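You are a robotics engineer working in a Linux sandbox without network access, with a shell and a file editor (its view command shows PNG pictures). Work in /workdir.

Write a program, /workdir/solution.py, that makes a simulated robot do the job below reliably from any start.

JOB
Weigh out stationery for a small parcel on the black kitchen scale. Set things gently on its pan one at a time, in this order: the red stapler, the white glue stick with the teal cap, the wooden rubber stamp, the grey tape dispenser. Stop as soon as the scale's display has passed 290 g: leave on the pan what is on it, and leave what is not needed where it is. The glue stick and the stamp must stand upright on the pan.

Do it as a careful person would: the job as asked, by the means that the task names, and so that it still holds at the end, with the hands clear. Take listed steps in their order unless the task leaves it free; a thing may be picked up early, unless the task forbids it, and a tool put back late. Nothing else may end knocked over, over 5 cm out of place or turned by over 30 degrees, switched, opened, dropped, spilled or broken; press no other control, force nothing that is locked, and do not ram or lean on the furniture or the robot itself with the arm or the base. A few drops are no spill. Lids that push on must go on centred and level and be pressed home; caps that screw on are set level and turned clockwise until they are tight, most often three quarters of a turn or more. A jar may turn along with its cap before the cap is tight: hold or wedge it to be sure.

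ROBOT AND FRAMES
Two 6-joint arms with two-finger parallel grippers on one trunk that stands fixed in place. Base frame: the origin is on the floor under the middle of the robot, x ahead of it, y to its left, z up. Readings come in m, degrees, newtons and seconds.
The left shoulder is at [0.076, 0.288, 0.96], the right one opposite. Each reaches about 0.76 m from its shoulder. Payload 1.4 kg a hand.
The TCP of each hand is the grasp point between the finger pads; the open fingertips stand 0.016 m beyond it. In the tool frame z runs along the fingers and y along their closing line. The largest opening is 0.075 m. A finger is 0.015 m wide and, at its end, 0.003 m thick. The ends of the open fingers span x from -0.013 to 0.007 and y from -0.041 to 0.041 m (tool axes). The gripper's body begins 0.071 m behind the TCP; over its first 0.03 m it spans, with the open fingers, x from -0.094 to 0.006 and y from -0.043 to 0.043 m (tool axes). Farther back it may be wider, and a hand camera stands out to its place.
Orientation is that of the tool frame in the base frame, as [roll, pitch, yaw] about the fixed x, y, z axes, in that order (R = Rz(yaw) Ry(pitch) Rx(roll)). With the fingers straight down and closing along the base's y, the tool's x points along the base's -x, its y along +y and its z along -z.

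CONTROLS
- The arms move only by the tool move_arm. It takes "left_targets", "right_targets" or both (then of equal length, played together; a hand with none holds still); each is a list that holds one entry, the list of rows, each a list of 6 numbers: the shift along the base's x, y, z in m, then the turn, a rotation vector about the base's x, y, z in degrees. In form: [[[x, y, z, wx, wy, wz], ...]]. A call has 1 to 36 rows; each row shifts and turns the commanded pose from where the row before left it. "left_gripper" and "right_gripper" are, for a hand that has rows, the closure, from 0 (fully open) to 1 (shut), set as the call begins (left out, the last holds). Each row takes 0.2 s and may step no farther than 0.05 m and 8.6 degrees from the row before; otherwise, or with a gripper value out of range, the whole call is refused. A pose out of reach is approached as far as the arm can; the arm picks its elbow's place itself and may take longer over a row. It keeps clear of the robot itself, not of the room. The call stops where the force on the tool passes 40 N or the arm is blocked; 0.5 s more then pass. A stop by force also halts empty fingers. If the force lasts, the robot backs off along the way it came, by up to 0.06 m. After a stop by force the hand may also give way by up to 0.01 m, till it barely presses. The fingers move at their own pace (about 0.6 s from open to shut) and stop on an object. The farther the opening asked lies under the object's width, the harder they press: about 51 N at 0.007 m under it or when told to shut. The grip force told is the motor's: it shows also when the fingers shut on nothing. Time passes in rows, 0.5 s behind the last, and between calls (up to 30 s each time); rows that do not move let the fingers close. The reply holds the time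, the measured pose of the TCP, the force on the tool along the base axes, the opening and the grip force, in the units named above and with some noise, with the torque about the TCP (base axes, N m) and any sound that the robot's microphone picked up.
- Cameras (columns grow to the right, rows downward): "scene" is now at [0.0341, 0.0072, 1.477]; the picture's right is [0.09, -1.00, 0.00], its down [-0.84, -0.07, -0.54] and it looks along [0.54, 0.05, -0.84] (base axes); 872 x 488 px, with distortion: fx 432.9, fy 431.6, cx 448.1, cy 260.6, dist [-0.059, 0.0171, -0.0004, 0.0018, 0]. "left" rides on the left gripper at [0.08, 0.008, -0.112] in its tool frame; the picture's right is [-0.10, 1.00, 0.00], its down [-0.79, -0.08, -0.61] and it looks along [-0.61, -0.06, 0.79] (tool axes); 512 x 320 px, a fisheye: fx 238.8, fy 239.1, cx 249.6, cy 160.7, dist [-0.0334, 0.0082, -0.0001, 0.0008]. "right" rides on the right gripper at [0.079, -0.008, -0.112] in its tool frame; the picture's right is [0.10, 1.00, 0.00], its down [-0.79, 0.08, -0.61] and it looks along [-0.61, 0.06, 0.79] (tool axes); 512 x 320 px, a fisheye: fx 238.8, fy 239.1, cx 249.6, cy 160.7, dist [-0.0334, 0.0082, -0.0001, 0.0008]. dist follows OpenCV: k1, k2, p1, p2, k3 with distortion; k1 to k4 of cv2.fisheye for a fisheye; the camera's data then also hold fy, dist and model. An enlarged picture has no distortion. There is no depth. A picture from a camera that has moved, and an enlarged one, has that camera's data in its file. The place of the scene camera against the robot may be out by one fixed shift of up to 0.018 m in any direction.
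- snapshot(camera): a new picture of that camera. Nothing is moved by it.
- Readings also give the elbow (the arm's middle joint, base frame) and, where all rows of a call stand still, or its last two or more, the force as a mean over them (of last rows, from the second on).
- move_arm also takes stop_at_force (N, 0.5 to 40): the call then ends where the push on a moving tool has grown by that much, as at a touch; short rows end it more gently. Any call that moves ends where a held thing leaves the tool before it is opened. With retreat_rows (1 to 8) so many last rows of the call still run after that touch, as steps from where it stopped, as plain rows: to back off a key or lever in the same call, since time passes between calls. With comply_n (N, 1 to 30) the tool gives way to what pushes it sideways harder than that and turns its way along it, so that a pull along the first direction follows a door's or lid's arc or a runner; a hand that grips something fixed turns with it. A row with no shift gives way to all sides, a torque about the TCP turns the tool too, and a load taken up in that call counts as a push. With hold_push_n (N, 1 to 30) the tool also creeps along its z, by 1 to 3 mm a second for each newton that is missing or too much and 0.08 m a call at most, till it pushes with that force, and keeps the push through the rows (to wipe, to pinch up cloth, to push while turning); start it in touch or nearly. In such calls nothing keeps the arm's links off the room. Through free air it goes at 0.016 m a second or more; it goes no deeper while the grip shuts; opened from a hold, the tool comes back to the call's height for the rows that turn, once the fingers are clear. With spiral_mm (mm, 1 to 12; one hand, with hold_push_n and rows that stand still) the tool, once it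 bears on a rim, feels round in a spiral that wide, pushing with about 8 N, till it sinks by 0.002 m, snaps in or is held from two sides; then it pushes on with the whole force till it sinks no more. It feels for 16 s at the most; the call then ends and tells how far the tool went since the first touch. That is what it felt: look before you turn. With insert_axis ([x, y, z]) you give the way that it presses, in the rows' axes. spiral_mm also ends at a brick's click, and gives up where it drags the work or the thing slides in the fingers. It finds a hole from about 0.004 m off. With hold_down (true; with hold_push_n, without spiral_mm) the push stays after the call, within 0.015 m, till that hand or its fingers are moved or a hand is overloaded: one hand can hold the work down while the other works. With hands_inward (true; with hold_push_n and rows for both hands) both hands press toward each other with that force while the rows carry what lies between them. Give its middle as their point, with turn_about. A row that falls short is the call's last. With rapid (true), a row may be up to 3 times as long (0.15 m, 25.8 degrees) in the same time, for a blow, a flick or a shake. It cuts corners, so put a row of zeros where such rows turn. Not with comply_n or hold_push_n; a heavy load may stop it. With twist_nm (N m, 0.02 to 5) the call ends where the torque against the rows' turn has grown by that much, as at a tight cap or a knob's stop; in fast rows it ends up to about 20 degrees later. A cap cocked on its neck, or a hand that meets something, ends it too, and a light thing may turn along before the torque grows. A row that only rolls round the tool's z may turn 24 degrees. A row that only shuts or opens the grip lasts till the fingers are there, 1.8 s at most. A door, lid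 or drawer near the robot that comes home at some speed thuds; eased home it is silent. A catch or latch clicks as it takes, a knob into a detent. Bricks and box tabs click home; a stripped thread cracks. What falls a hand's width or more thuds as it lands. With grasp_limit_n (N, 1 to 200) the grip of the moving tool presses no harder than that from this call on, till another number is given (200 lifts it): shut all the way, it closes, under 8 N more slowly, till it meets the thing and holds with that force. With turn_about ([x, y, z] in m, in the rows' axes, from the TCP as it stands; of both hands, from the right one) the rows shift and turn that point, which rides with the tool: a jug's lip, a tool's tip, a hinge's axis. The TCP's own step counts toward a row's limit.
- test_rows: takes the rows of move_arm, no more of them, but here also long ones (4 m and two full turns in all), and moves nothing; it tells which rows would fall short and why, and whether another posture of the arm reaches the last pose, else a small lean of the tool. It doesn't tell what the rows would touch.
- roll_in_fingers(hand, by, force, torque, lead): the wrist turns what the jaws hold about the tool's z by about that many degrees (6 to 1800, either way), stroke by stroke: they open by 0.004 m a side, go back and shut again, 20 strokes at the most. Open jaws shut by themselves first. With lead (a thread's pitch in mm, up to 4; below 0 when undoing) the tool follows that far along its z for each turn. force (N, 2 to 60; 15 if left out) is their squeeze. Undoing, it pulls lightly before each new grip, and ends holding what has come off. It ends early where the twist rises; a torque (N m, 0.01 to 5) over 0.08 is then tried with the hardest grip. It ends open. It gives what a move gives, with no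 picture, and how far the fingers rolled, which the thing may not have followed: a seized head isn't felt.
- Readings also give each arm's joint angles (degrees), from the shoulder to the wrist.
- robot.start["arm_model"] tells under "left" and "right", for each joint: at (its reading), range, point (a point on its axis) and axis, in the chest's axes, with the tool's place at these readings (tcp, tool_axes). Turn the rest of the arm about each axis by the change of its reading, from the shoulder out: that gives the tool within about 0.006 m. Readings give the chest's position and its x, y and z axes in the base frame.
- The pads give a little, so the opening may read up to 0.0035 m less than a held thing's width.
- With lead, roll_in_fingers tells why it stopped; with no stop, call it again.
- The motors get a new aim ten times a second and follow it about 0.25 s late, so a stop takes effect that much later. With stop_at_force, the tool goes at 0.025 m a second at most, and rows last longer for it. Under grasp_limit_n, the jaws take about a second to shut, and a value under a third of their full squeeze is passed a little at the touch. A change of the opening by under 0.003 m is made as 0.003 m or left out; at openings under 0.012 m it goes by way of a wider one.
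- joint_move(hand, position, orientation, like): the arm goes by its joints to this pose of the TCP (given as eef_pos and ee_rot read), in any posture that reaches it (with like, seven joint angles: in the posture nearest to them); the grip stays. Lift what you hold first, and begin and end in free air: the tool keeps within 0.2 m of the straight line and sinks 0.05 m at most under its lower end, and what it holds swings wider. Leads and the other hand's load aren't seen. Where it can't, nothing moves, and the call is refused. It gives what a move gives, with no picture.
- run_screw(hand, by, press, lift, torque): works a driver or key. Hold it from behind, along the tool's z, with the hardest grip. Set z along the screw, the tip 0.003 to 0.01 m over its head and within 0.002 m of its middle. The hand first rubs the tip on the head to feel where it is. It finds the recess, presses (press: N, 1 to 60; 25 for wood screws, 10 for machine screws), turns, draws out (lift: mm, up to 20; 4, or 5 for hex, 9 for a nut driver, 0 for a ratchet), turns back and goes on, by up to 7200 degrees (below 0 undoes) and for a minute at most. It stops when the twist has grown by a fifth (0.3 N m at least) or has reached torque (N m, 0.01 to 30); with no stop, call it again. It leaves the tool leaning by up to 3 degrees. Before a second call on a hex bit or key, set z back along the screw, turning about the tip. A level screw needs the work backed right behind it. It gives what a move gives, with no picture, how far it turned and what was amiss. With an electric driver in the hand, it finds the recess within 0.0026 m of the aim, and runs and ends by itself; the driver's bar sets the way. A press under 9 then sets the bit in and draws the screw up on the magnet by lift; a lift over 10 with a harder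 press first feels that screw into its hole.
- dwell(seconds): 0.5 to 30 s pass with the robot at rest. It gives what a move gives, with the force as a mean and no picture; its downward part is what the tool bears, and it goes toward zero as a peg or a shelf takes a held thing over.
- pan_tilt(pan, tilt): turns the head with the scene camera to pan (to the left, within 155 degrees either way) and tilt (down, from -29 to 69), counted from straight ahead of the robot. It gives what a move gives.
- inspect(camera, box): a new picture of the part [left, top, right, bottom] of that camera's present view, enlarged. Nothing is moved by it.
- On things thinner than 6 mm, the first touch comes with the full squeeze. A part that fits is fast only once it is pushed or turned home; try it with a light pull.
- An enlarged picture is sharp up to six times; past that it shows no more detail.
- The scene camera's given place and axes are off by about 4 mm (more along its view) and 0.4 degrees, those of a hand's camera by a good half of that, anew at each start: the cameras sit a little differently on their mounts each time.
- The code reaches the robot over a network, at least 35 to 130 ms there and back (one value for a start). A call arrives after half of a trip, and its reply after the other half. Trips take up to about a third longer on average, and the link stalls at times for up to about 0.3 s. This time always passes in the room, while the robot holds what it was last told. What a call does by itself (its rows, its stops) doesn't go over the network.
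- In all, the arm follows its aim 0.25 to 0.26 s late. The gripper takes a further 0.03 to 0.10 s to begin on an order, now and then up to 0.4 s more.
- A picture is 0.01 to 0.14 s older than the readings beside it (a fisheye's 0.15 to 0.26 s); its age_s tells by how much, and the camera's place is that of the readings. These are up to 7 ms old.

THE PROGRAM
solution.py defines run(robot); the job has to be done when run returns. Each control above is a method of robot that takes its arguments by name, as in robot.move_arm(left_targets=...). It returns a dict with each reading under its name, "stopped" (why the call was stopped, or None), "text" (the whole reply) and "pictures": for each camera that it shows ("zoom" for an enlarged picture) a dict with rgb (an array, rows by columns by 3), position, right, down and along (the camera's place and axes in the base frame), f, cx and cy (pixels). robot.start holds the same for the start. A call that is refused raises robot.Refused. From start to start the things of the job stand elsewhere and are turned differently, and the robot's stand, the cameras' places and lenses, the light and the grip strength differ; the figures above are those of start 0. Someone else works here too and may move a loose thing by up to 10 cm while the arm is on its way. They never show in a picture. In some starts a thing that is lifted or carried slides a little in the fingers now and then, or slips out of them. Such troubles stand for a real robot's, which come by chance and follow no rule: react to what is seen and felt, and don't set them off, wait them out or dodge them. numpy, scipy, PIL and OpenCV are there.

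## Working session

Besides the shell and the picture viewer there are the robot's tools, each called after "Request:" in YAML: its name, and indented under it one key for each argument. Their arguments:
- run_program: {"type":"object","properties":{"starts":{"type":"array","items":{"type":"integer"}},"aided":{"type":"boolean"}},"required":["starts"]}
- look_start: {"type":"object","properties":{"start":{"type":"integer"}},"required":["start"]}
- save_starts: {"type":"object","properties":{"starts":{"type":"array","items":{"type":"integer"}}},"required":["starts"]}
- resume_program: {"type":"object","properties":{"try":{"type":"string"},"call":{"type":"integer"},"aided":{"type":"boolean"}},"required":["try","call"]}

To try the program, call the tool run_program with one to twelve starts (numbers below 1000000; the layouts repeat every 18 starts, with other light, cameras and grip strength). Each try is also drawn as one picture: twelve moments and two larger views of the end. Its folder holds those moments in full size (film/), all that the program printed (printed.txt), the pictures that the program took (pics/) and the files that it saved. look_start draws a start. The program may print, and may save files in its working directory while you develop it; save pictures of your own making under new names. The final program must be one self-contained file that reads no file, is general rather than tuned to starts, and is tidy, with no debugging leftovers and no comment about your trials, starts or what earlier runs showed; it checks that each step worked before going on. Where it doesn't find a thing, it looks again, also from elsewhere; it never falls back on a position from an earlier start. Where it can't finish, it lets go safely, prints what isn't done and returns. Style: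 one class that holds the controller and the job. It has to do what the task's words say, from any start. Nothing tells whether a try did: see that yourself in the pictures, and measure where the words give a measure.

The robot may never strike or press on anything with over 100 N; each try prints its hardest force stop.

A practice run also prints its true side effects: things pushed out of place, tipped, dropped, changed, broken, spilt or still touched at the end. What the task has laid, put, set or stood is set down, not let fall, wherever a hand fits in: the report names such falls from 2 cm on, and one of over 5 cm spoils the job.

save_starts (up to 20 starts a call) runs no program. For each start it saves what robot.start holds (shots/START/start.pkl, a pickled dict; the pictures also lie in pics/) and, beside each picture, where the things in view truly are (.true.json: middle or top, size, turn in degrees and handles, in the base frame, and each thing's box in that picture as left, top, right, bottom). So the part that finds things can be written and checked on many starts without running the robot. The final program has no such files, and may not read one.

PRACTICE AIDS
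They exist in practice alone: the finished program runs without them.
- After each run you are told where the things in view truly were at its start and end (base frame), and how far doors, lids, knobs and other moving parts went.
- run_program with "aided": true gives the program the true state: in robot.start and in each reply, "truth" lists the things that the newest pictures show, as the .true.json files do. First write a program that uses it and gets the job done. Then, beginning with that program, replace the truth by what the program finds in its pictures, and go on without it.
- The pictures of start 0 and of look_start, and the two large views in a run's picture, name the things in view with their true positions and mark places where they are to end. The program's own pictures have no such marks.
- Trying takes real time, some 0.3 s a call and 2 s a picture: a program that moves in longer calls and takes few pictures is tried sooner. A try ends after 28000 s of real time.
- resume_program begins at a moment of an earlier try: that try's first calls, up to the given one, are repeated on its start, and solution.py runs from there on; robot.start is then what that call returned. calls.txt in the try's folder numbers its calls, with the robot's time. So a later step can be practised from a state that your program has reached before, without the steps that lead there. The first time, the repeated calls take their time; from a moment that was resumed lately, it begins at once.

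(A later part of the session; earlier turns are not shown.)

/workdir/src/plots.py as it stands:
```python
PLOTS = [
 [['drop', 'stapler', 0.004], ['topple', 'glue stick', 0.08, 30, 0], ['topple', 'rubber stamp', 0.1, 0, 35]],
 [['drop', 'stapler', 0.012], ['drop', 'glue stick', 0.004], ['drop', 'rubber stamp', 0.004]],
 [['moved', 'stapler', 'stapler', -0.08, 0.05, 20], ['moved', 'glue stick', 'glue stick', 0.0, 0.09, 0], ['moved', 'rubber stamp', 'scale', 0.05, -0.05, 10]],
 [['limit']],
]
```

```bash
cd /workdir && ls && cat build.sh && wc src/*.py && cat src/head.py
```

```text
build.sh
dev
pics
runs
shots
solution.py
src
start0
#!/bin/bash
# build.sh [debug | staged]
cd /workdir
cat src/head.py src/cls.py > src/main.py
if [ "$1" = debug ]; then cat src/main.py src/debug.py > solution.py
elif [ "$1" = staged ]; then cat src/main.py src/debug.py src/inject.py src/plots.py > solution.py
else cp src/main.py solution.py; fi
python3 -c "import ast;ast.parse(open('solution.py').read())" && wc -l solution.py
   633   3722  35351 src/cls.py
    94    701   6277 src/debug.py
   233   1449  11440 src/geom.py
   231   1425  11262 src/geom_v1.py
   610   3957  30884 src/head.py
    55    340   2945 src/inject.py
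  1243   7679  66235 src/main.py
   466   3013  23402 src/main_v0.py
     6     52    390 src/plots.py
  3571  22338 188186 total
"""Weigh out stationery on a kitchen scale until its display has passed the limit.

Things are found by fitting their outlines to the pictures. The scale, as the head camera
sees it, fixes the world frame; each arm learns its own errors by looking at the scale.
"""
from itertools import chain

import cv2
import numpy as np
from scipy.linalg import block_diag
from scipy.ndimage import gaussian_filter1d, maximum_filter1d
from scipy.spatial.transform import Rotation

# ---------------------------------------------------------------- geometry
# A pose is a 4 x 4 matrix. A step is a shift and a rotation vector (m, rad)
# along the base axes, about the pose's own origin. Most helpers take stacks.

UP = np.array([0.0, 0.0, 1.0])


def pose(position=(0, 0, 0), rotation=np.eye(3)):
    position = np.asarray(position, float)
    result = np.zeros(np.broadcast_shapes(position.shape[:-1], rotation.shape[:-2]) + (4, 4))
    result[..., :3, :3], result[..., :3, 3], result[..., 3, 3] = rotation, position, 1
    return result


def turn(axes, degrees):
    degrees = np.asarray(degrees, float)
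    if len(axes) == 1 and degrees.ndim:
        degrees = degrees[:, None]
    return Rotation.from_euler(axes, degrees, degrees=True).as_matrix()


def pointing(heading, tilt):
    """Tool orientation with the fingers down, tipped forward by tilt toward heading (degrees)."""
    return turn('z', heading) @ turn('y', 180 - np.asarray(tilt))


def inverse(T):
    back = np.swapaxes(T[..., :3, :3], -1, -2)
    return pose(-(back @ T[..., :3, 3:])[..., 0], back)


def apply(T, points):
    return np.asarray(points) @ np.swapaxes(T[..., :3, :3], -1, -2) + T[..., None, :3, 3]


def stepped(T, step):
    return pose(T[..., :3, 3] + step[..., :3], Rotation.from_rotvec(step[..., 3:]).as_matrix() @ T[..., :3, :3])


def step_between(A, B):
    rotation = Rotation.from_matrix(B[..., :3, :3] @ np.swapaxes(A[..., :3, :3], -1, -2))
    return np.concatenate([B[..., :3, 3] - A[..., :3, 3], rotation.as_rotvec()], axis=-1)


def apart(A, B):
    """One figure (m) for how far two poses differ; a degree counts as 1.3 mm."""
    return np.linalg.norm(step_between(A, B) * [1, 1, 1, 0.075, 0.075, 0.075], axis=-1)


def raised(T, height):
    return pose(T[..., :3, 3] + np.multiply.outer(height, UP), T[..., :3, :3])


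def lean(T):
    """Degrees by which a pose's z leans from the vertical."""
    return np.degrees(np.arccos(np.clip(T[..., 2, 2], -1, 1)))


def bearing(vector):
    return np.degrees(np.arctan2(vector[..., 1], vector[..., 0]))


def unit(vector):
    return vector / (np.linalg.norm(vector, axis=-1, keepdims=True) + 1e-12)


def dot(a, b):
    return (a * b).sum(axis=-1)


def subdivided(path, pace):
    """A path of poses with so many put in between that no step is longer than pace (m)."""
    pieces = [path[:1]]
    for start, step in zip(path, step_between(path[:-1], path[1:])):
        count = 1 + int(max(np.linalg.norm(step[:3]), 0.3 * np.linalg.norm(step[3:])) / pace)
        pieces.append(stepped(start, np.outer(np.arange(1, count + 1) / count, step)))
    return np.concatenate(pieces)


def as_rows(path):
    return (step_between(path[:-1], path[1:]) * np.r_[1, 1, 1, np.degrees([1, 1, 1])]).tolist()


def combinations(*values):
    return [grid.ravel() for grid in np.meshgrid(*values, indexing='ij')]


def spread(across, up, tilt, yaw):
    """Standard deviations of a step, from mm and degrees."""
    return np.r_[np.array([across, across, up]) / 1000, np.radians([tilt, tilt, yaw])]


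# ------------------------------------------------------------------ shapes
# A shape is a list of convex parts, (colour, corner points), stacked along z; the first
# part has the colour that the thing is known by. The builders take millimetres.

def lathe(*profile):
    """Round part from (radius, height) pairs."""
    angle = np.radians(np.arange(0, 360, 15))
    return np.vstack([np.c_[r * np.cos(angle), r * np.sin(angle), np.full(24, z)] for r, z in profile]) / 1000


def slab(half_x, half_y, corner, *heights, x=0):
    """Part with a rounded rectangle for its plan."""
    angle = np.radians([start + along for start in range(0, 360, 90) for along in (1, 23, 45, 67, 89)])
    rim = np.c_[np.cos(angle), np.sin(angle)]
    plan = corner * rim + np.sign(rim) * [half_x - corner, half_y - corner] + [x, 0]
    return np.vstack([np.c_[plan, np.full(20, z)] for z in heights]) / 1000


def loft(*sections):
    """Long part from (x, half width, bottom, top, radius of the upper corners) sections."""
    arc = np.radians([0, 30, 60, 90])
    half = np.vstack([np.c_[np.full(5, x), np.r_[w, w - r + r * np.cos(arc)], np.r_[low, top - r + r * np.sin(arc)]]
                      for x, w, low, top, r in sections])
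    return np.vstack([half, half * [1, -1, 1]]) / 1000


def corners(shape):
    return np.vstack([points for _, points in shape])


def middle(shape):
    return (corners(shape).min(axis=0) + corners(shape).max(axis=0)) / 2


def resting(shape, T, floor):
    """T raised or lowered until the shape's lowest point is at the height floor."""
    return raised(T, floor - apply(T, corners(shape))[..., 2].min(axis=-1))


def lattice(shape):
    """Points at most 20 mm apart on the top and bottom of the box round a shape."""
    low, high = corners(shape).min(axis=0), corners(shape).max(axis=0)
    counts = np.r_[np.ceil((high - low)[:2] / 0.02).astype(int) + 1, 2]
    return np.column_stack(combinations(*map(np.linspace, low, high, counts)))


def fingers(opening):
    tip = [(6.5, 0, 16), (6.5, 3.2, 16), (-6, 0, 15.5)]
    waist = [(7.5, 0, -10), (7.5, 6.4, -10), (-24.5, 0, -10)]
    root = [(7.5, 22.3, -49), (7.5, 24.5, -60), (7.5, 0, -60), (-58, 0, -60)]
    return [('dark', (np.array(part) / 1000 + [0, opening / 2, 0]) * [1, side, 1])
            for part in (tip + waist, waist + root) for side in (1, -1)]


PALM = slab(50, 43, 5, -101, -71, x=-44)
BALL = lathe((500, -850), (1000, 0), (500, 850))


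def hand_spheres(opening):
    """Centres (tool frame) and radii of spheres that cover the hand and its camera."""
    finger = np.array([(3, 1, 12, 4), (-5, 1, 12, 4), (2, 2, -2, 5), (-13, 2, -2, 5), (0, 4, -20, 7), (-22, 4, -20, 8),
                       (-4, 10, -45, 13), (-34, 8, -45, 13), (-5, 12, -64, 14), (-48, 12, -64, 16)]) / 1000
    finger[:, 1] += opening / 2
    body = np.array([(-22, 20, -98, 30), (-66, 20, -98, 30), (-22, -20, -98, 30), (-66, -20, -98, 30),
                     (-44, 0, -150, 48), (42, 0, -135, 20), (87, 0, -121, 30)]) / 1000
    spheres = np.vstack([finger, finger * [1, -1, 1, 1], body])
    return spheres[:, :3], spheres[:, 3]


def prism(points, yaw=0):
    """The upright eight-sided prism round some points: side normals, their distances, top."""
    angles = np.radians(yaw + np.arange(0, 360, 45))
    normals = np.array([np.cos(angles), np.sin(angles)])
    return normals, (points[:, :2] @ normals).max(axis=0), points[:, 2].max()


def clearance(points, radii, prisms):
    """Least gap between each set of spheres and the prisms."""
    least = np.full(points.shape[:-2], np.inf)
    for normals, distances, top in prisms:
        beside, above = (points[..., :2] @ normals - distances).max(axis=-1), points[..., 2] - top
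        gap = np.where((beside > 0) & (above > 0), np.hypot(beside, above), np.maximum(beside, above))
        least = np.minimum(least, (gap - radii).min(axis=-1))
    return least


def lift_needed(points, radii, prisms):
    """How far each set of spheres has to rise to pass over the prisms that are in its way."""
    most = np.full(points.shape[:-2], -np.inf)
    for normals, distances, top in prisms:
        beside = (points[..., :2] @ normals - distances).max(axis=-1) - radii
        most = np.maximum(most, np.where(beside < SIDE_GAP, top + radii - points[..., 2], -np.inf).max(axis=-1))
    return most


def crowding(gap):
    """What a gap between the robot and its surroundings costs in a plan."""
    return np.where(gap > 0.007, (np.maximum(0.025 - gap, 0) / 0.008) ** 2, np.inf)


# ----------------------------------------------------------------- the job

LIMIT = 290
ORDER = ('stapler', 'glue stick', 'rubber stamp', 'tape dispenser')
SCALE = 'scale'
ROUNDS = 16     # of looking and fetching, the failed ones included

# The scale's frame: origin on the desk under its middle, x away from the display.
DISPLAY = [('light', slab(12, 30, 0, 19.5, x=-86))]
TARE_BUTTON = np.array([-0.086, -0.055, 0.021])
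PAN_TOP = 0.018
PAN_MIDDLE, PAN_HALF = np.array([0.018, 0]), np.array([0.07, 0.073])

# A 'murky' part blends into its own shadow, so edges against it are not used.
SHAPES = {
    SCALE: [('dark', slab(109.5, 84.5, 19.5, 18)), *DISPLAY, ('murky', slab(107.5, 82.5, 19.5, 0))],
    'stapler': [('red', loft((-71.6, 6.8, 48.3, 56.8, 1.5), (-65, 15.5, 48.5, 57.4, 2), (-40, 17.8, 49.2, 60.9, 6.6),
                             (10, 17.8, 43.4, 55.4, 5), (60, 17, 34.9, 44.9, 6), (67.2, 15.5, 31.4, 42.9, 8.5))),
                (None, slab(75, 19, 8, 0, 12))],
    'glue stick': [('teal', lathe((12.6, 59.2), (12.7, 95.2), (11.5, 97))),
                   ('light', lathe((12.4, 20.6), (12.4, 59.2))), (None, lathe((12.4, 16), (12.4, 20.6))),
                   ('light', lathe((11.6, 0), (11.6, 16)))],
    'rubber stamp': [('wood', lathe((7.6, 37), *((16.1 * np.cos(a), 62 + 16.1 * np.sin(a))
                                                 for a in np.radians([-25, -12, 0, 12, 25, 40, 55, 70, 85])))),
                     ('wood', lathe((8.5, 18), (7.6, 37))),
                     ('wood', np.vstack([slab(30.8, 14.9, 2.6, 6.7, 16.4), slab(29.1, 13.2, 2, 18)])),
                     (None, slab(29, 13.5, 1, 0, 6.7))],
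    'tape dispenser': [('tape', loft(*((24.8 + 33.1 * np.cos(a), 9.6, 33, 38.4 + 33.1 * np.sin(a), 0)
                                       for a in np.radians(np.arange(0, 181, 15))))),
                       ('tape', loft((-68.3, 9.6, 55.8, 55.8, 0), (20, 9.6, 71.3, 71.3, 0))),
                       (None, slab(75, 29, 6, 0, 33))],
}

# How a thing may lie: turns about its x, then its y.
ATTITUDES = {SCALE: [(0, 0)], 'stapler': [(0, 0), (90, 0), (-90, 0)], 'glue stick': [(0, 0), (90, 0)],
             'rubber stamp': [(0, 0), (90, 0), (0, 112)], 'tape dispenser': [(0, 0)]}

# grip: where the fingers take it, and leeway: how far below that if it lies; width: across the grip;
# force: of the grip (N); stands: it has a round grip and must end upright; swing: degrees by which it
# may turn against the pads; touch: grams that show it has landed; places: on the pan, roomy and tight.
HANDLING = {
    'stapler': dict(grip=(0, 0, 0.042), leeway=0, width=0.036, force=60, stands=False, swing=0.7, touch=100,
                    places=((0.02, -0.04), (0.018, -0.058))),
    'glue stick': dict(grip=(0, 0, 0.072), leeway=0.05, width=0.025, force=35, stands=True, swing=0.7, touch=15,
                       places=((0.055, 0.03), (0.066, 0.058))),
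    'rubber stamp': dict(grip=(0, 0, 0.061), leeway=0, width=0.032, force=35, stands=True, swing=3, touch=15,
                         places=((-0.005, 0.036), (-0.012, 0.058))),
    'tape dispenser': dict(grip=(0, 0, 0.024), leeway=0, width=0.058, force=60, stands=False, swing=0.7, touch=250,
                           places=((0.018, 0.002), (0.018, 0.002))),
}


def grip_point(name, T):
    """Where to take a thing that lies as T says, in its own frame."""
    return np.array(HANDLING[name]['grip'] if HANDLING[name]['stands'] or lean(T) < 45 else middle(SHAPES[name]))


def grasps_of(name, T):
    """Tool poses that take a thing with a level closing line, and how awkward each is."""
    stands = HANDLING[name]['stands']
    if stands and lean(T) < 30:
        headings, leeways = np.arange(-180, 180, 15), 0
    else:
        headings = bearing(T[:3, 2 if stands else 0]) + np.array([0, 180])
        leeways = np.unique(np.linspace(0, HANDLING[name]['leeway'], 3))
    heading, tilt, short, leeway = combinations(headings, np.arange(-60, 61, 5), (0, 0.005, 0.009), leeways)
    rotations = pointing(heading, tilt)
    grips = apply(T, grip_point(name, T) - np.outer(leeway, UP))
    grasps = pose(grips - short[:, None] * rotations[..., 2], rotations)
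    return grasps, ((tilt - 22) / 20) ** 2 + short / 0.003 + leeway / 0.025


def on_pan(name, T, slack):
    """Whether a thing at T, in the scale's frame, lies well on the pan."""
    centre, rim = (abs(apply(T, points)[..., :2] - PAN_MIDDLE) for points in ([middle(SHAPES[name])], lattice(SHAPES[name])))
    overhang = 0 if HANDLING[name]['stands'] else np.array([0.012, 0.006])
    return (centre < PAN_HALF - 0.012 + slack).all(axis=(-2, -1)) & (rim < PAN_HALF + overhang + slack).all(axis=(-2, -1))


# --------------------------------------------------------------- the robot

HANDS = {'left': 1, 'right': -1}
FULL_OPENING = 0.075
BODY = [prism(slab(155, 450, 0, 865))] + [prism(lathe((60, 1000)) + [0.06, 0.3 * side, 0]) for side in (1, -1)]
HEAD_POSES = ((-10, 58), (25, 55), (-35, 55))
USUAL_DESK_HEIGHT = 0.75
WORK_AREA = np.array([(0.2, -0.62), (0.74, 0.5)])
TRAVEL_HEIGHT = 0.16    # of the empty hand over the desk, clear of everything on it
CARRY_HEIGHT = 0.018    # of a carried thing over what it passes: low, should it slip out
SIDE_GAP = 0.013        # between a carried thing and what it passes
STAGE = 10              # waypoints between two looks at a carried thing
LEAST_BEND = 12         # of the elbow, in degrees
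DRAG = np.radians([0.1, 0.52, 0.32, 0.28, 0.2, 0.2])    # by which friction makes each joint trail its command

# The arms' errors: an offset of each joint, a shift of the whole arm, and a rest that goes with the posture.
OFFSET_VARIANCE = np.r_[np.full(6, np.radians(3)), np.full(3, 0.01)] ** 2
REST_VARIANCE = spread(3, 3, 0.4, 0.4) ** 2


def posture(arm, T):
    """Angles, points and axes of the six joints that put the tool at T."""
    wrist, finger = apply(T, [arm['wrist']])[..., 0, :], T[..., :3, 2]
    out = unit((wrist - arm['base']) * [1, 1, 0])
    side = np.cross(UP, out)
    link = unit(finger - side * dot(finger, side)[..., None])
    shoulder, fourth = arm['base'] + arm['lengths'][0] * out, wrist - arm['lengths'][3] * link
    upper, fore = arm['lengths'][1:3]
< truncated lines 340-362 >
...dians(ranges.mean(axis=1) - at)
    arm['play'] = np.radians(np.ptp(ranges, axis=1)) / 2
    return arm


def wrapped(angle):
    return (angle + np.pi) % (2 * np.pi) - np.pi


def error_modes(arm, T):
    """Joint angles at T, and the tool's steps for an offset of each joint and a shift of the whole arm."""
    angles, points, axes = posture(arm, T)
    modes = np.concatenate([np.cross(axes, T[..., None, :3, 3] - points), axes], axis=-1)
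    shifts = np.broadcast_to(np.eye(3, 6), modes.shape[:-2] + (3, 6))
    return wrapped(angles - arm['middle']), np.concatenate([modes, shifts], axis=-2)


def likeness(angles, others):
    """How alike the remaining errors of two postures are."""
    return np.exp(-0.5 * ((angles[..., None, :] - others) ** 2).sum(axis=-1) / 0.45 ** 2)


def explain(sightings):
    """Fits an arm's errors to sightings, each (angles, modes, error, covariance), leaving out those that clash."""
    angles, modes, errors, covariances = map(np.array, zip(*sightings))
    modes = np.hstack(modes)
    precision = np.linalg.inv(modes.T * OFFSET_VARIANCE @ modes + block_diag(*covariances)
                              + np.kron(likeness(angles, angles), np.diag(REST_VARIANCE)))
    weights = (precision @ errors.ravel()).reshape(-1, 6)
    blocks = precision.reshape(len(weights), 6, -1, 6)
    surprises = [weight @ np.linalg.solve(blocks[k, :, k], weight) for k, weight in enumerate(weights)]
    if max(surprises) > 50 and len(sightings) > 1:
        return explain([sighting for k, sighting in enumerate(sightings) if k != np.argmax(surprises)])
    return dict(sightings=sightings, offsets=OFFSET_VARIANCE * (modes @ weights.ravel()), angles=angles,
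                rests=REST_VARIANCE * weights)


# ---------------------------------------------------------------- pictures

# hue and its tolerance, least saturation, and the mix of linear R, G, B that is high inside
COLOURS = {'red': (0, 15, 0.33, (1, -1, 0)), 'teal': (186, 25, 0.25, (-1, 0.5, 0.5)),
           'wood': (30, 11, 0.28, (1, 0, -1)), 'tape': (51, 10, 0.22, (0, 1, -1))}


def desk_white(rgb):
    """Colour of the bright, neutral surface that fills much of a picture."""
    some = rgb[::4, ::4].reshape(-1, 3).astype(np.float32)
    some = some[np.ptp(some, axis=1) <= 0.3 * some.max(axis=1)]
    return np.median(some[some.sum(axis=1) >= np.percentile(some.sum(axis=1), 70)], axis=0)


def layers(rgb, white):
    """For each colour, a picture of two channels: its tone and its mask."""
    balanced = rgb.astype(np.float32) / white
    linear = balanced ** 2.2
    hue, saturation, value = cv2.split(cv2.cvtColor(cv2.GaussianBlur(balanced, (0, 0), 1), cv2.COLOR_RGB2HSV))
    grey = linear.mean(axis=2)
    found = {'dark': (-grey, (value < 0.58) & (value < 1.08 * cv2.GaussianBlur(value, (0, 0), 4))),
             'light': (linear.min(axis=2), value * (1 - saturation) > 0.47)}
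    for colour, (usual, tolerance, least, mix) in COLOURS.items():
        mask = (abs((hue - usual + 180) % 360 - 180) < tolerance) & (saturation > least) & (saturation * value > 0.07)
        found[colour] = (linear @ np.float32(mix), mask)
    return {colour: np.dstack([tone, cv2.GaussianBlur(mask.astype(np.float32), (0, 0), 0.8)])
            for colour, (tone, mask) in found.items()}


def camera_pose(picture):
    axes = np.transpose([picture['right'], picture['down'], picture['along']])
    return pose(picture['position'], Rotation.from_matrix(axes).as_matrix())


def box_round(lens, camera, points):
    """The box in a camera's own, distorted picture that holds some points."""
    local = apply(inverse(camera), points)
    off_axis = np.linalg.norm(local[:, :2], axis=1, keepdims=True)
    radius = np.minimum(np.arctan2(off_axis, local[:, 2:]), 1.1)
    if lens.get('model') != 'fisheye':
        radius = np.tan(radius)
    pixels = unit(local[:, :2]) * radius * (1 + lens['dist'][0] * radius ** 2) * lens['f'] + [lens['cx'], lens['cy']]
    size = np.array(lens['rgb'].shape[1::-1])
    low = np.clip(pixels.min(axis=0), 0, size - 40)
    return np.r_[low, np.clip(pixels.max(axis=0), low + 39, size - 1)].astype(int).tolist()


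def project(view, points):
    local = apply(inverse(view['camera']), points)
    return local[:, :2] / np.maximum(local[:, 2:], 0.01) * view['f'] + view['centre']


def sample(image, pixels):
    return cv2.remap(image, pixels.astype(np.float32), None, cv2.INTER_LINEAR, borderMode=cv2.BORDER_REPLICATE)


def paint(canvas, pixels, value):
    hull = cv2.convexHull(np.round(np.clip(pixels, -4000, 4000) * 4).astype(np.int32))
    cv2.fillConvexPoly(canvas, hull, value, shift=2)


def behind(view, parts):
    """The view with the distance, for each pixel, up to which none of these convex parts is in the way."""
    free = np.full(view['rgb'].shape[:2], 9, np.float32)
    distances = [np.linalg.norm(points - view['camera'][:3, 3], axis=1).min() for points in parts]
    for k in np.argsort(distances)[::-1]:
        paint(free, project(view, parts[k]), distances[k])
    return dict(view, free=cv2.erode(free, np.ones((5, 5))))


def colour_spots(view, shape, floor):
    """The likeliest places of a shape in the work area, going by patches of its colour."""
    colour, points = shape[0]
    cell = 0.005
    x, y = np.mgrid[tuple(slice(low - 0.1, high + 0.1, cell) for low, high in WORK_AREA.T)]
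    grid = np.stack([x, y, np.full_like(x, floor + points[:, 2].mean() / 2)], axis=-1)
    pixels = project(view, grid.reshape(-1, 3)).reshape(*x.shape, 2)
    shown = ((pixels > 0) & (pixels < view['rgb'].shape[1::-1])).all(axis=-1)
    mask = np.float32(sample(view['layers'][colour], pixels)[..., 1] * shown)
    size = 0.35 * np.median(np.ptp(points, axis=0)) / cell
    patches = cv2.GaussianBlur(mask, (0, 0), size) - cv2.GaussianBlur(mask, (0, 0), 2.5 * size)
    patches *= ((grid[..., :2] > WORK_AREA[0]) & (grid[..., :2] < WORK_AREA[1])).all(axis=-1)
    peaks = (patches > 0.08) & (patches == cv2.dilate(patches, np.ones((15, 15))))
    return grid[peaks][np.argsort(-patches[peaks])[:4]]


def outline(view, shape, T):
    """Points along the colour edges that a shape shows: place, outward normal, colour, and whether in sight."""
    eye = apply(inverse(T), [view['camera'][:3, 3]])[0, 2]
    parts = sorted(shape, key=lambda part: -max(part[1][:, 2].min() - eye, eye - part[1][:, 2].max(), 0))
    labels = np.zeros(view['free'].shape, np.uint8)
    places, normals, owners = [], [], []
    for label, (colour, points) in enumerate(parts, 1):
        points = apply(T, points)
        pixels = project(view, points)
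        paint(labels, pixels, label)
        if colour in view['layers']:
            first = cv2.convexHull(pixels.astype(np.float32), returnPoints=False).ravel()
            second = np.roll(first, -1)
            sides = pixels[second] - pixels[first]
            lengths = np.linalg.norm(sides, axis=1) + 1e-9
            ends = np.cumsum(lengths)
            at = np.arange(0.1, ends[-1], max(3, ends[-1] / 150))
            side = np.searchsorted(ends, at)
            share = ((ends[side] - at) / lengths[side])[:, None]
            places.append(points[first[side]] * share + points[second[side]] * (1 - share))
            normals.append(sides[side, ::-1] * [1, -1] / lengths[side, None])
            owners.append(np.full(len(at), label))
    places, normals, owners = np.vstack(places), np.vstack(normals), np.concatenate(owners)
    pixels = project(view, places)
    limit = np.array(labels.shape[::-1]) - 1
    within, beyond = (np.clip(np.round(pixels + way * normals), 0, limit).astype(int).T for way in (-1.5, 2.5))
    colours = np.array([''] + [colour or '' for colour, _ in parts])
    ground = colours[labels[beyond[1], beyond[0]]]
    shown = (labels[within[1], within[0]] == owners) & (ground != colours[owners]) & (ground != 'murky')
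    in_sight = (pixels > 4).all(axis=1) & (pixels < limit - 4).all(axis=1)
    in_sight &= np.linalg.norm(places - view['camera'][:3, 3], axis=1) < view['free'][beyond[1], beyond[0]]
    return places[shown], normals[shown], colours[owners][shown], in_sight[shown]


def edges(view, pixels, normals, colours, reach):
    """How far out along each normal its colour ends (pixels), and how clear that edge is (0 to 1)."""
    along = np.arange(-reach - 3, reach + 3.1, 0.5)
    offsets, clear = np.zeros(len(pixels)), np.zeros(len(pixels))
    for colour in np.unique(colours):
        own = colours == colour
        profile = sample(view['layers'][colour], pixels[own, None] + along[:, None] * normals[own, None])
        drop = -gaussian_filter1d(profile[..., 0], 2, axis=1, order=1)
        mask = profile[..., 1]
        gate = np.maximum(mask[:, :-12], mask[:, 3:-9]) * (1 - np.minimum(mask[:, 9:-3], mask[:, 12:]))
        gate *= (drop[:, 6:-6] >= np.maximum(drop[:, 5:-7], drop[:, 7:-5]))
        contrast = drop[:, 6:-6] / (abs(profile[:, 6:-6, 0]) + 0.02)
        best = np.argmax(contrast * gate * np.exp(-0.5 * (along[6:-6] / reach) ** 2), axis=1)
        rows = np.arange(len(best))
        before, peak, after = (drop[rows, best + 6 + k] for k in (-1, 0, 1))
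        fraction = np.clip(0.5 * (before - after) / np.minimum(before - 2 * peak + after, -1e-9), -1, 1)
        offsets[own] = along[best + 6] + 0.5 * fraction
        clear[own] = gate[rows, best] * np.clip(contrast[rows, best] / 0.12, 0, 1)
    return offsets, clear


def pixels_per_metre(view, T):
    return view['f'] / max(apply(inverse(view['camera']), [T[:3, 3]])[0, 2], 0.05)


def align(view, shape, T, reach):
    """Slides a shape over the picture by up to reach (m) onto its colours; gives a score and the pose."""
    places, normals, colours, in_sight = outline(view, shape, T)
    if in_sight.sum() < 10:
        return 0, T
    scale = pixels_per_metre(view, T)
    pitch = max(1.5, reach * scale / 14)
    shifts = np.mgrid[-14:15, -14:15].reshape(2, -1).T * pitch
    pixels, score = project(view, places), np.zeros(len(shifts))
    for colour in np.unique(colours[in_sight]):
        own = in_sight & (colours == colour)
        spots, out = pixels[own] + shifts[:, None], normals[own] * (pitch + 1.5)
        layer = view['layers'][colour]
        score += (sample(layer, spots - out) - sample(layer, spots + out))[..., 1].sum(axis=1)
    best = np.argmax(score * (1 - 0.1 * np.linalg.norm(shifts, axis=1) / (14 * pitch)))
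    return score[best] / len(places), pose(T[:3, 3] + view['camera'][:3, :2] @ shifts[best] / scale, T[:3, :3])


def fit(view, shape, T, expected, doubt):
    """Fits a shape's outline to the picture, starting at T, with the belief (expected, doubt).

    Gives the pose, the share of the outline that is visible, the share and the amount of that
    which match, and what the picture alone says: a step from the pose and its covariance.
    """
    scale = pixels_per_metre(view, T)
    for reach in (12, 9, 6, 4, 3, 3):
        places, normals, colours, in_sight = outline(view, shape, T)
        if in_sight.sum() < 10:
            return dict(pose=T, visible=0, match=0, support=0)
        places, normals, colours = places[in_sight], normals[in_sight], colours[in_sight]
        offsets, clear = edges(view, project(view, places), normals, colours, reach)
        local = apply(inverse(view['camera']), places)
        slope = np.c_[normals, -(normals * local[:, :2]).sum(1) / local[:, 2]] * view['f'] / local[:, 2:]
        slope = slope @ view['camera'][:3, :3].T
        slope = np.c_[slope, np.cross(places - T[:3, 3], slope)]
        noise = np.hypot(0.4, 0.0003 * scale)
        step = np.zeros(6)
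        for _ in range(5):
            misses = offsets - slope @ step
            weights = clear / (1 + (misses / (noise * reach / 3)) ** 2) * 25 / len(in_sight) / noise ** 2
            normal, pull = slope.T @ (slope * weights[:, None]), slope.T @ (weights * offsets)
            step = np.linalg.solve(normal + np.diag(doubt ** -2), pull + step_between(T, expected) / doubt ** 2)
        T = stepped(T, step)
    covariance = np.linalg.inv(normal + np.diag(spread(100, 100, 60, 60) ** -2))
    hits = np.minimum(2 * clear, 1) * np.exp(-0.5 * (misses / (2 * noise)) ** 2)
    telling = colours == shape[0][0]
    return dict(pose=T, visible=in_sight.mean(), match=hits @ telling / (telling.sum() + 1), support=hits.sum(),
                step=covariance @ (pull - normal @ step), covariance=covariance)


def follow(view, shape, T, doubt, reach):
    """Fits a shape that is believed to be at T, or within reach (m) of it."""
    fits = [fit(view, shape, start, T, doubt) for start in (T, align(view, shape, T, reach)[1])]
    return fit(view, shape, max(fits, key=lambda seen: seen['support'])['pose'], T, doubt)


DIGITS = """
..+##+.. ..+##+.. ..####+. .+####+. ....##+. .######. ..+###+. +######+ .+####+. .+###+..
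.+#####. .+###+.. .######. .######. ...+##+. .##++++. .+#####. +######+ .##++##. .#####+.
.##..##. .#++#+.. +##..##+ +##..##+ ...###+. .##..... .##..++. .....##. +##..+#+ +##..##.
+#+..+#+ .+.+#+.. .....##+ .....##+ ..+#+#+. +##+++.. +#+..... ....+#+. .##..+#+ +#+..+#+
+#+..+#+ ...+#+.. ....+##. ...++#+. .+#++#+. +#####+. +#+###+. ....##.. .+#++#+. +#+..##+
+#+..+#+ ...+#+.. ...+##+. ...###+. .##.+#+. +##++##+ +##++##+ ...+#+.. .+####+. .##++##+
+#+..+#+ ...+#+.. ..+##+.. ...++##+ +#+.+#+. .....+#+ +##..+#+ ...##... +##..+#+ .+###+#+
+#+..+#+ ...+#+.. .+##+... .+...+#+ ######## .....+#+ +##..+#+ ..+##... +#+..+#+ .....+#+
.##..##. ...+#+.. .##+.... +#+..+#+ ++++###+ +#+..##+ .##..+#+ ..+#+... +#+..+#+ .++..##.
.+####+. .+#####+ +######+ .######+ ....+#+. +######. .+#####. ..##+... .##++##+ .#####+.
..+##+.. +######+ +######+ .+####+. ....+#+. .+###+.. ..+###+. ..+#+... .+####+. .+###+..
"""
GLYPHS = np.array([['.+#'.index(mark) for row in DIGITS.split()[digit::10] for mark in row] for digit in range(10)])


def read_number(face):
    """The number before the unit on a straightened display, or None where it isn't plain."""
    ink = (1 - face / np.maximum(cv2.blur(cv2.dilate(face, np.ones((21, 21))), (21, 21)), 1))[4:-4, 6:-6]
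    solid = ink > 0.5 * np.percentile(ink, 98)
    columns = np.flatnonzero(solid.sum(axis=0) > 1)
    if len(columns) < 40:
        return None
    left, right = columns[0], columns[np.argmax(np.diff(columns))] + 1
    rows = np.flatnonzero(solid[:, left:right].sum(axis=1) > 1)
    if len(rows) < 30 or abs(left + columns[-1] - ink.shape[1]) > 16:
        return None
    height = rows[-1] + 1 - rows[0]
    count, margin = max(1, round((right - left) / (0.78 * height) + 0.12)), round(0.05 * height)
    strip = ink[rows[0]:rows[-1] + 1, max(0, left - margin):right + margin]
    cells = np.hsplit(cv2.resize(strip, (8 * count, 11), interpolation=cv2.INTER_AREA), count)
    scores = np.corrcoef([cell.ravel() for cell in cells], GLYPHS)[:count, count:]
    second, best = np.sort(scores, axis=1)[:, -2:].T
    if not (best.min() > 0.78 and (best - second).min() > 0.07):
        return None
    return int(''.join(map(str, scores.argmax(axis=1))))
```

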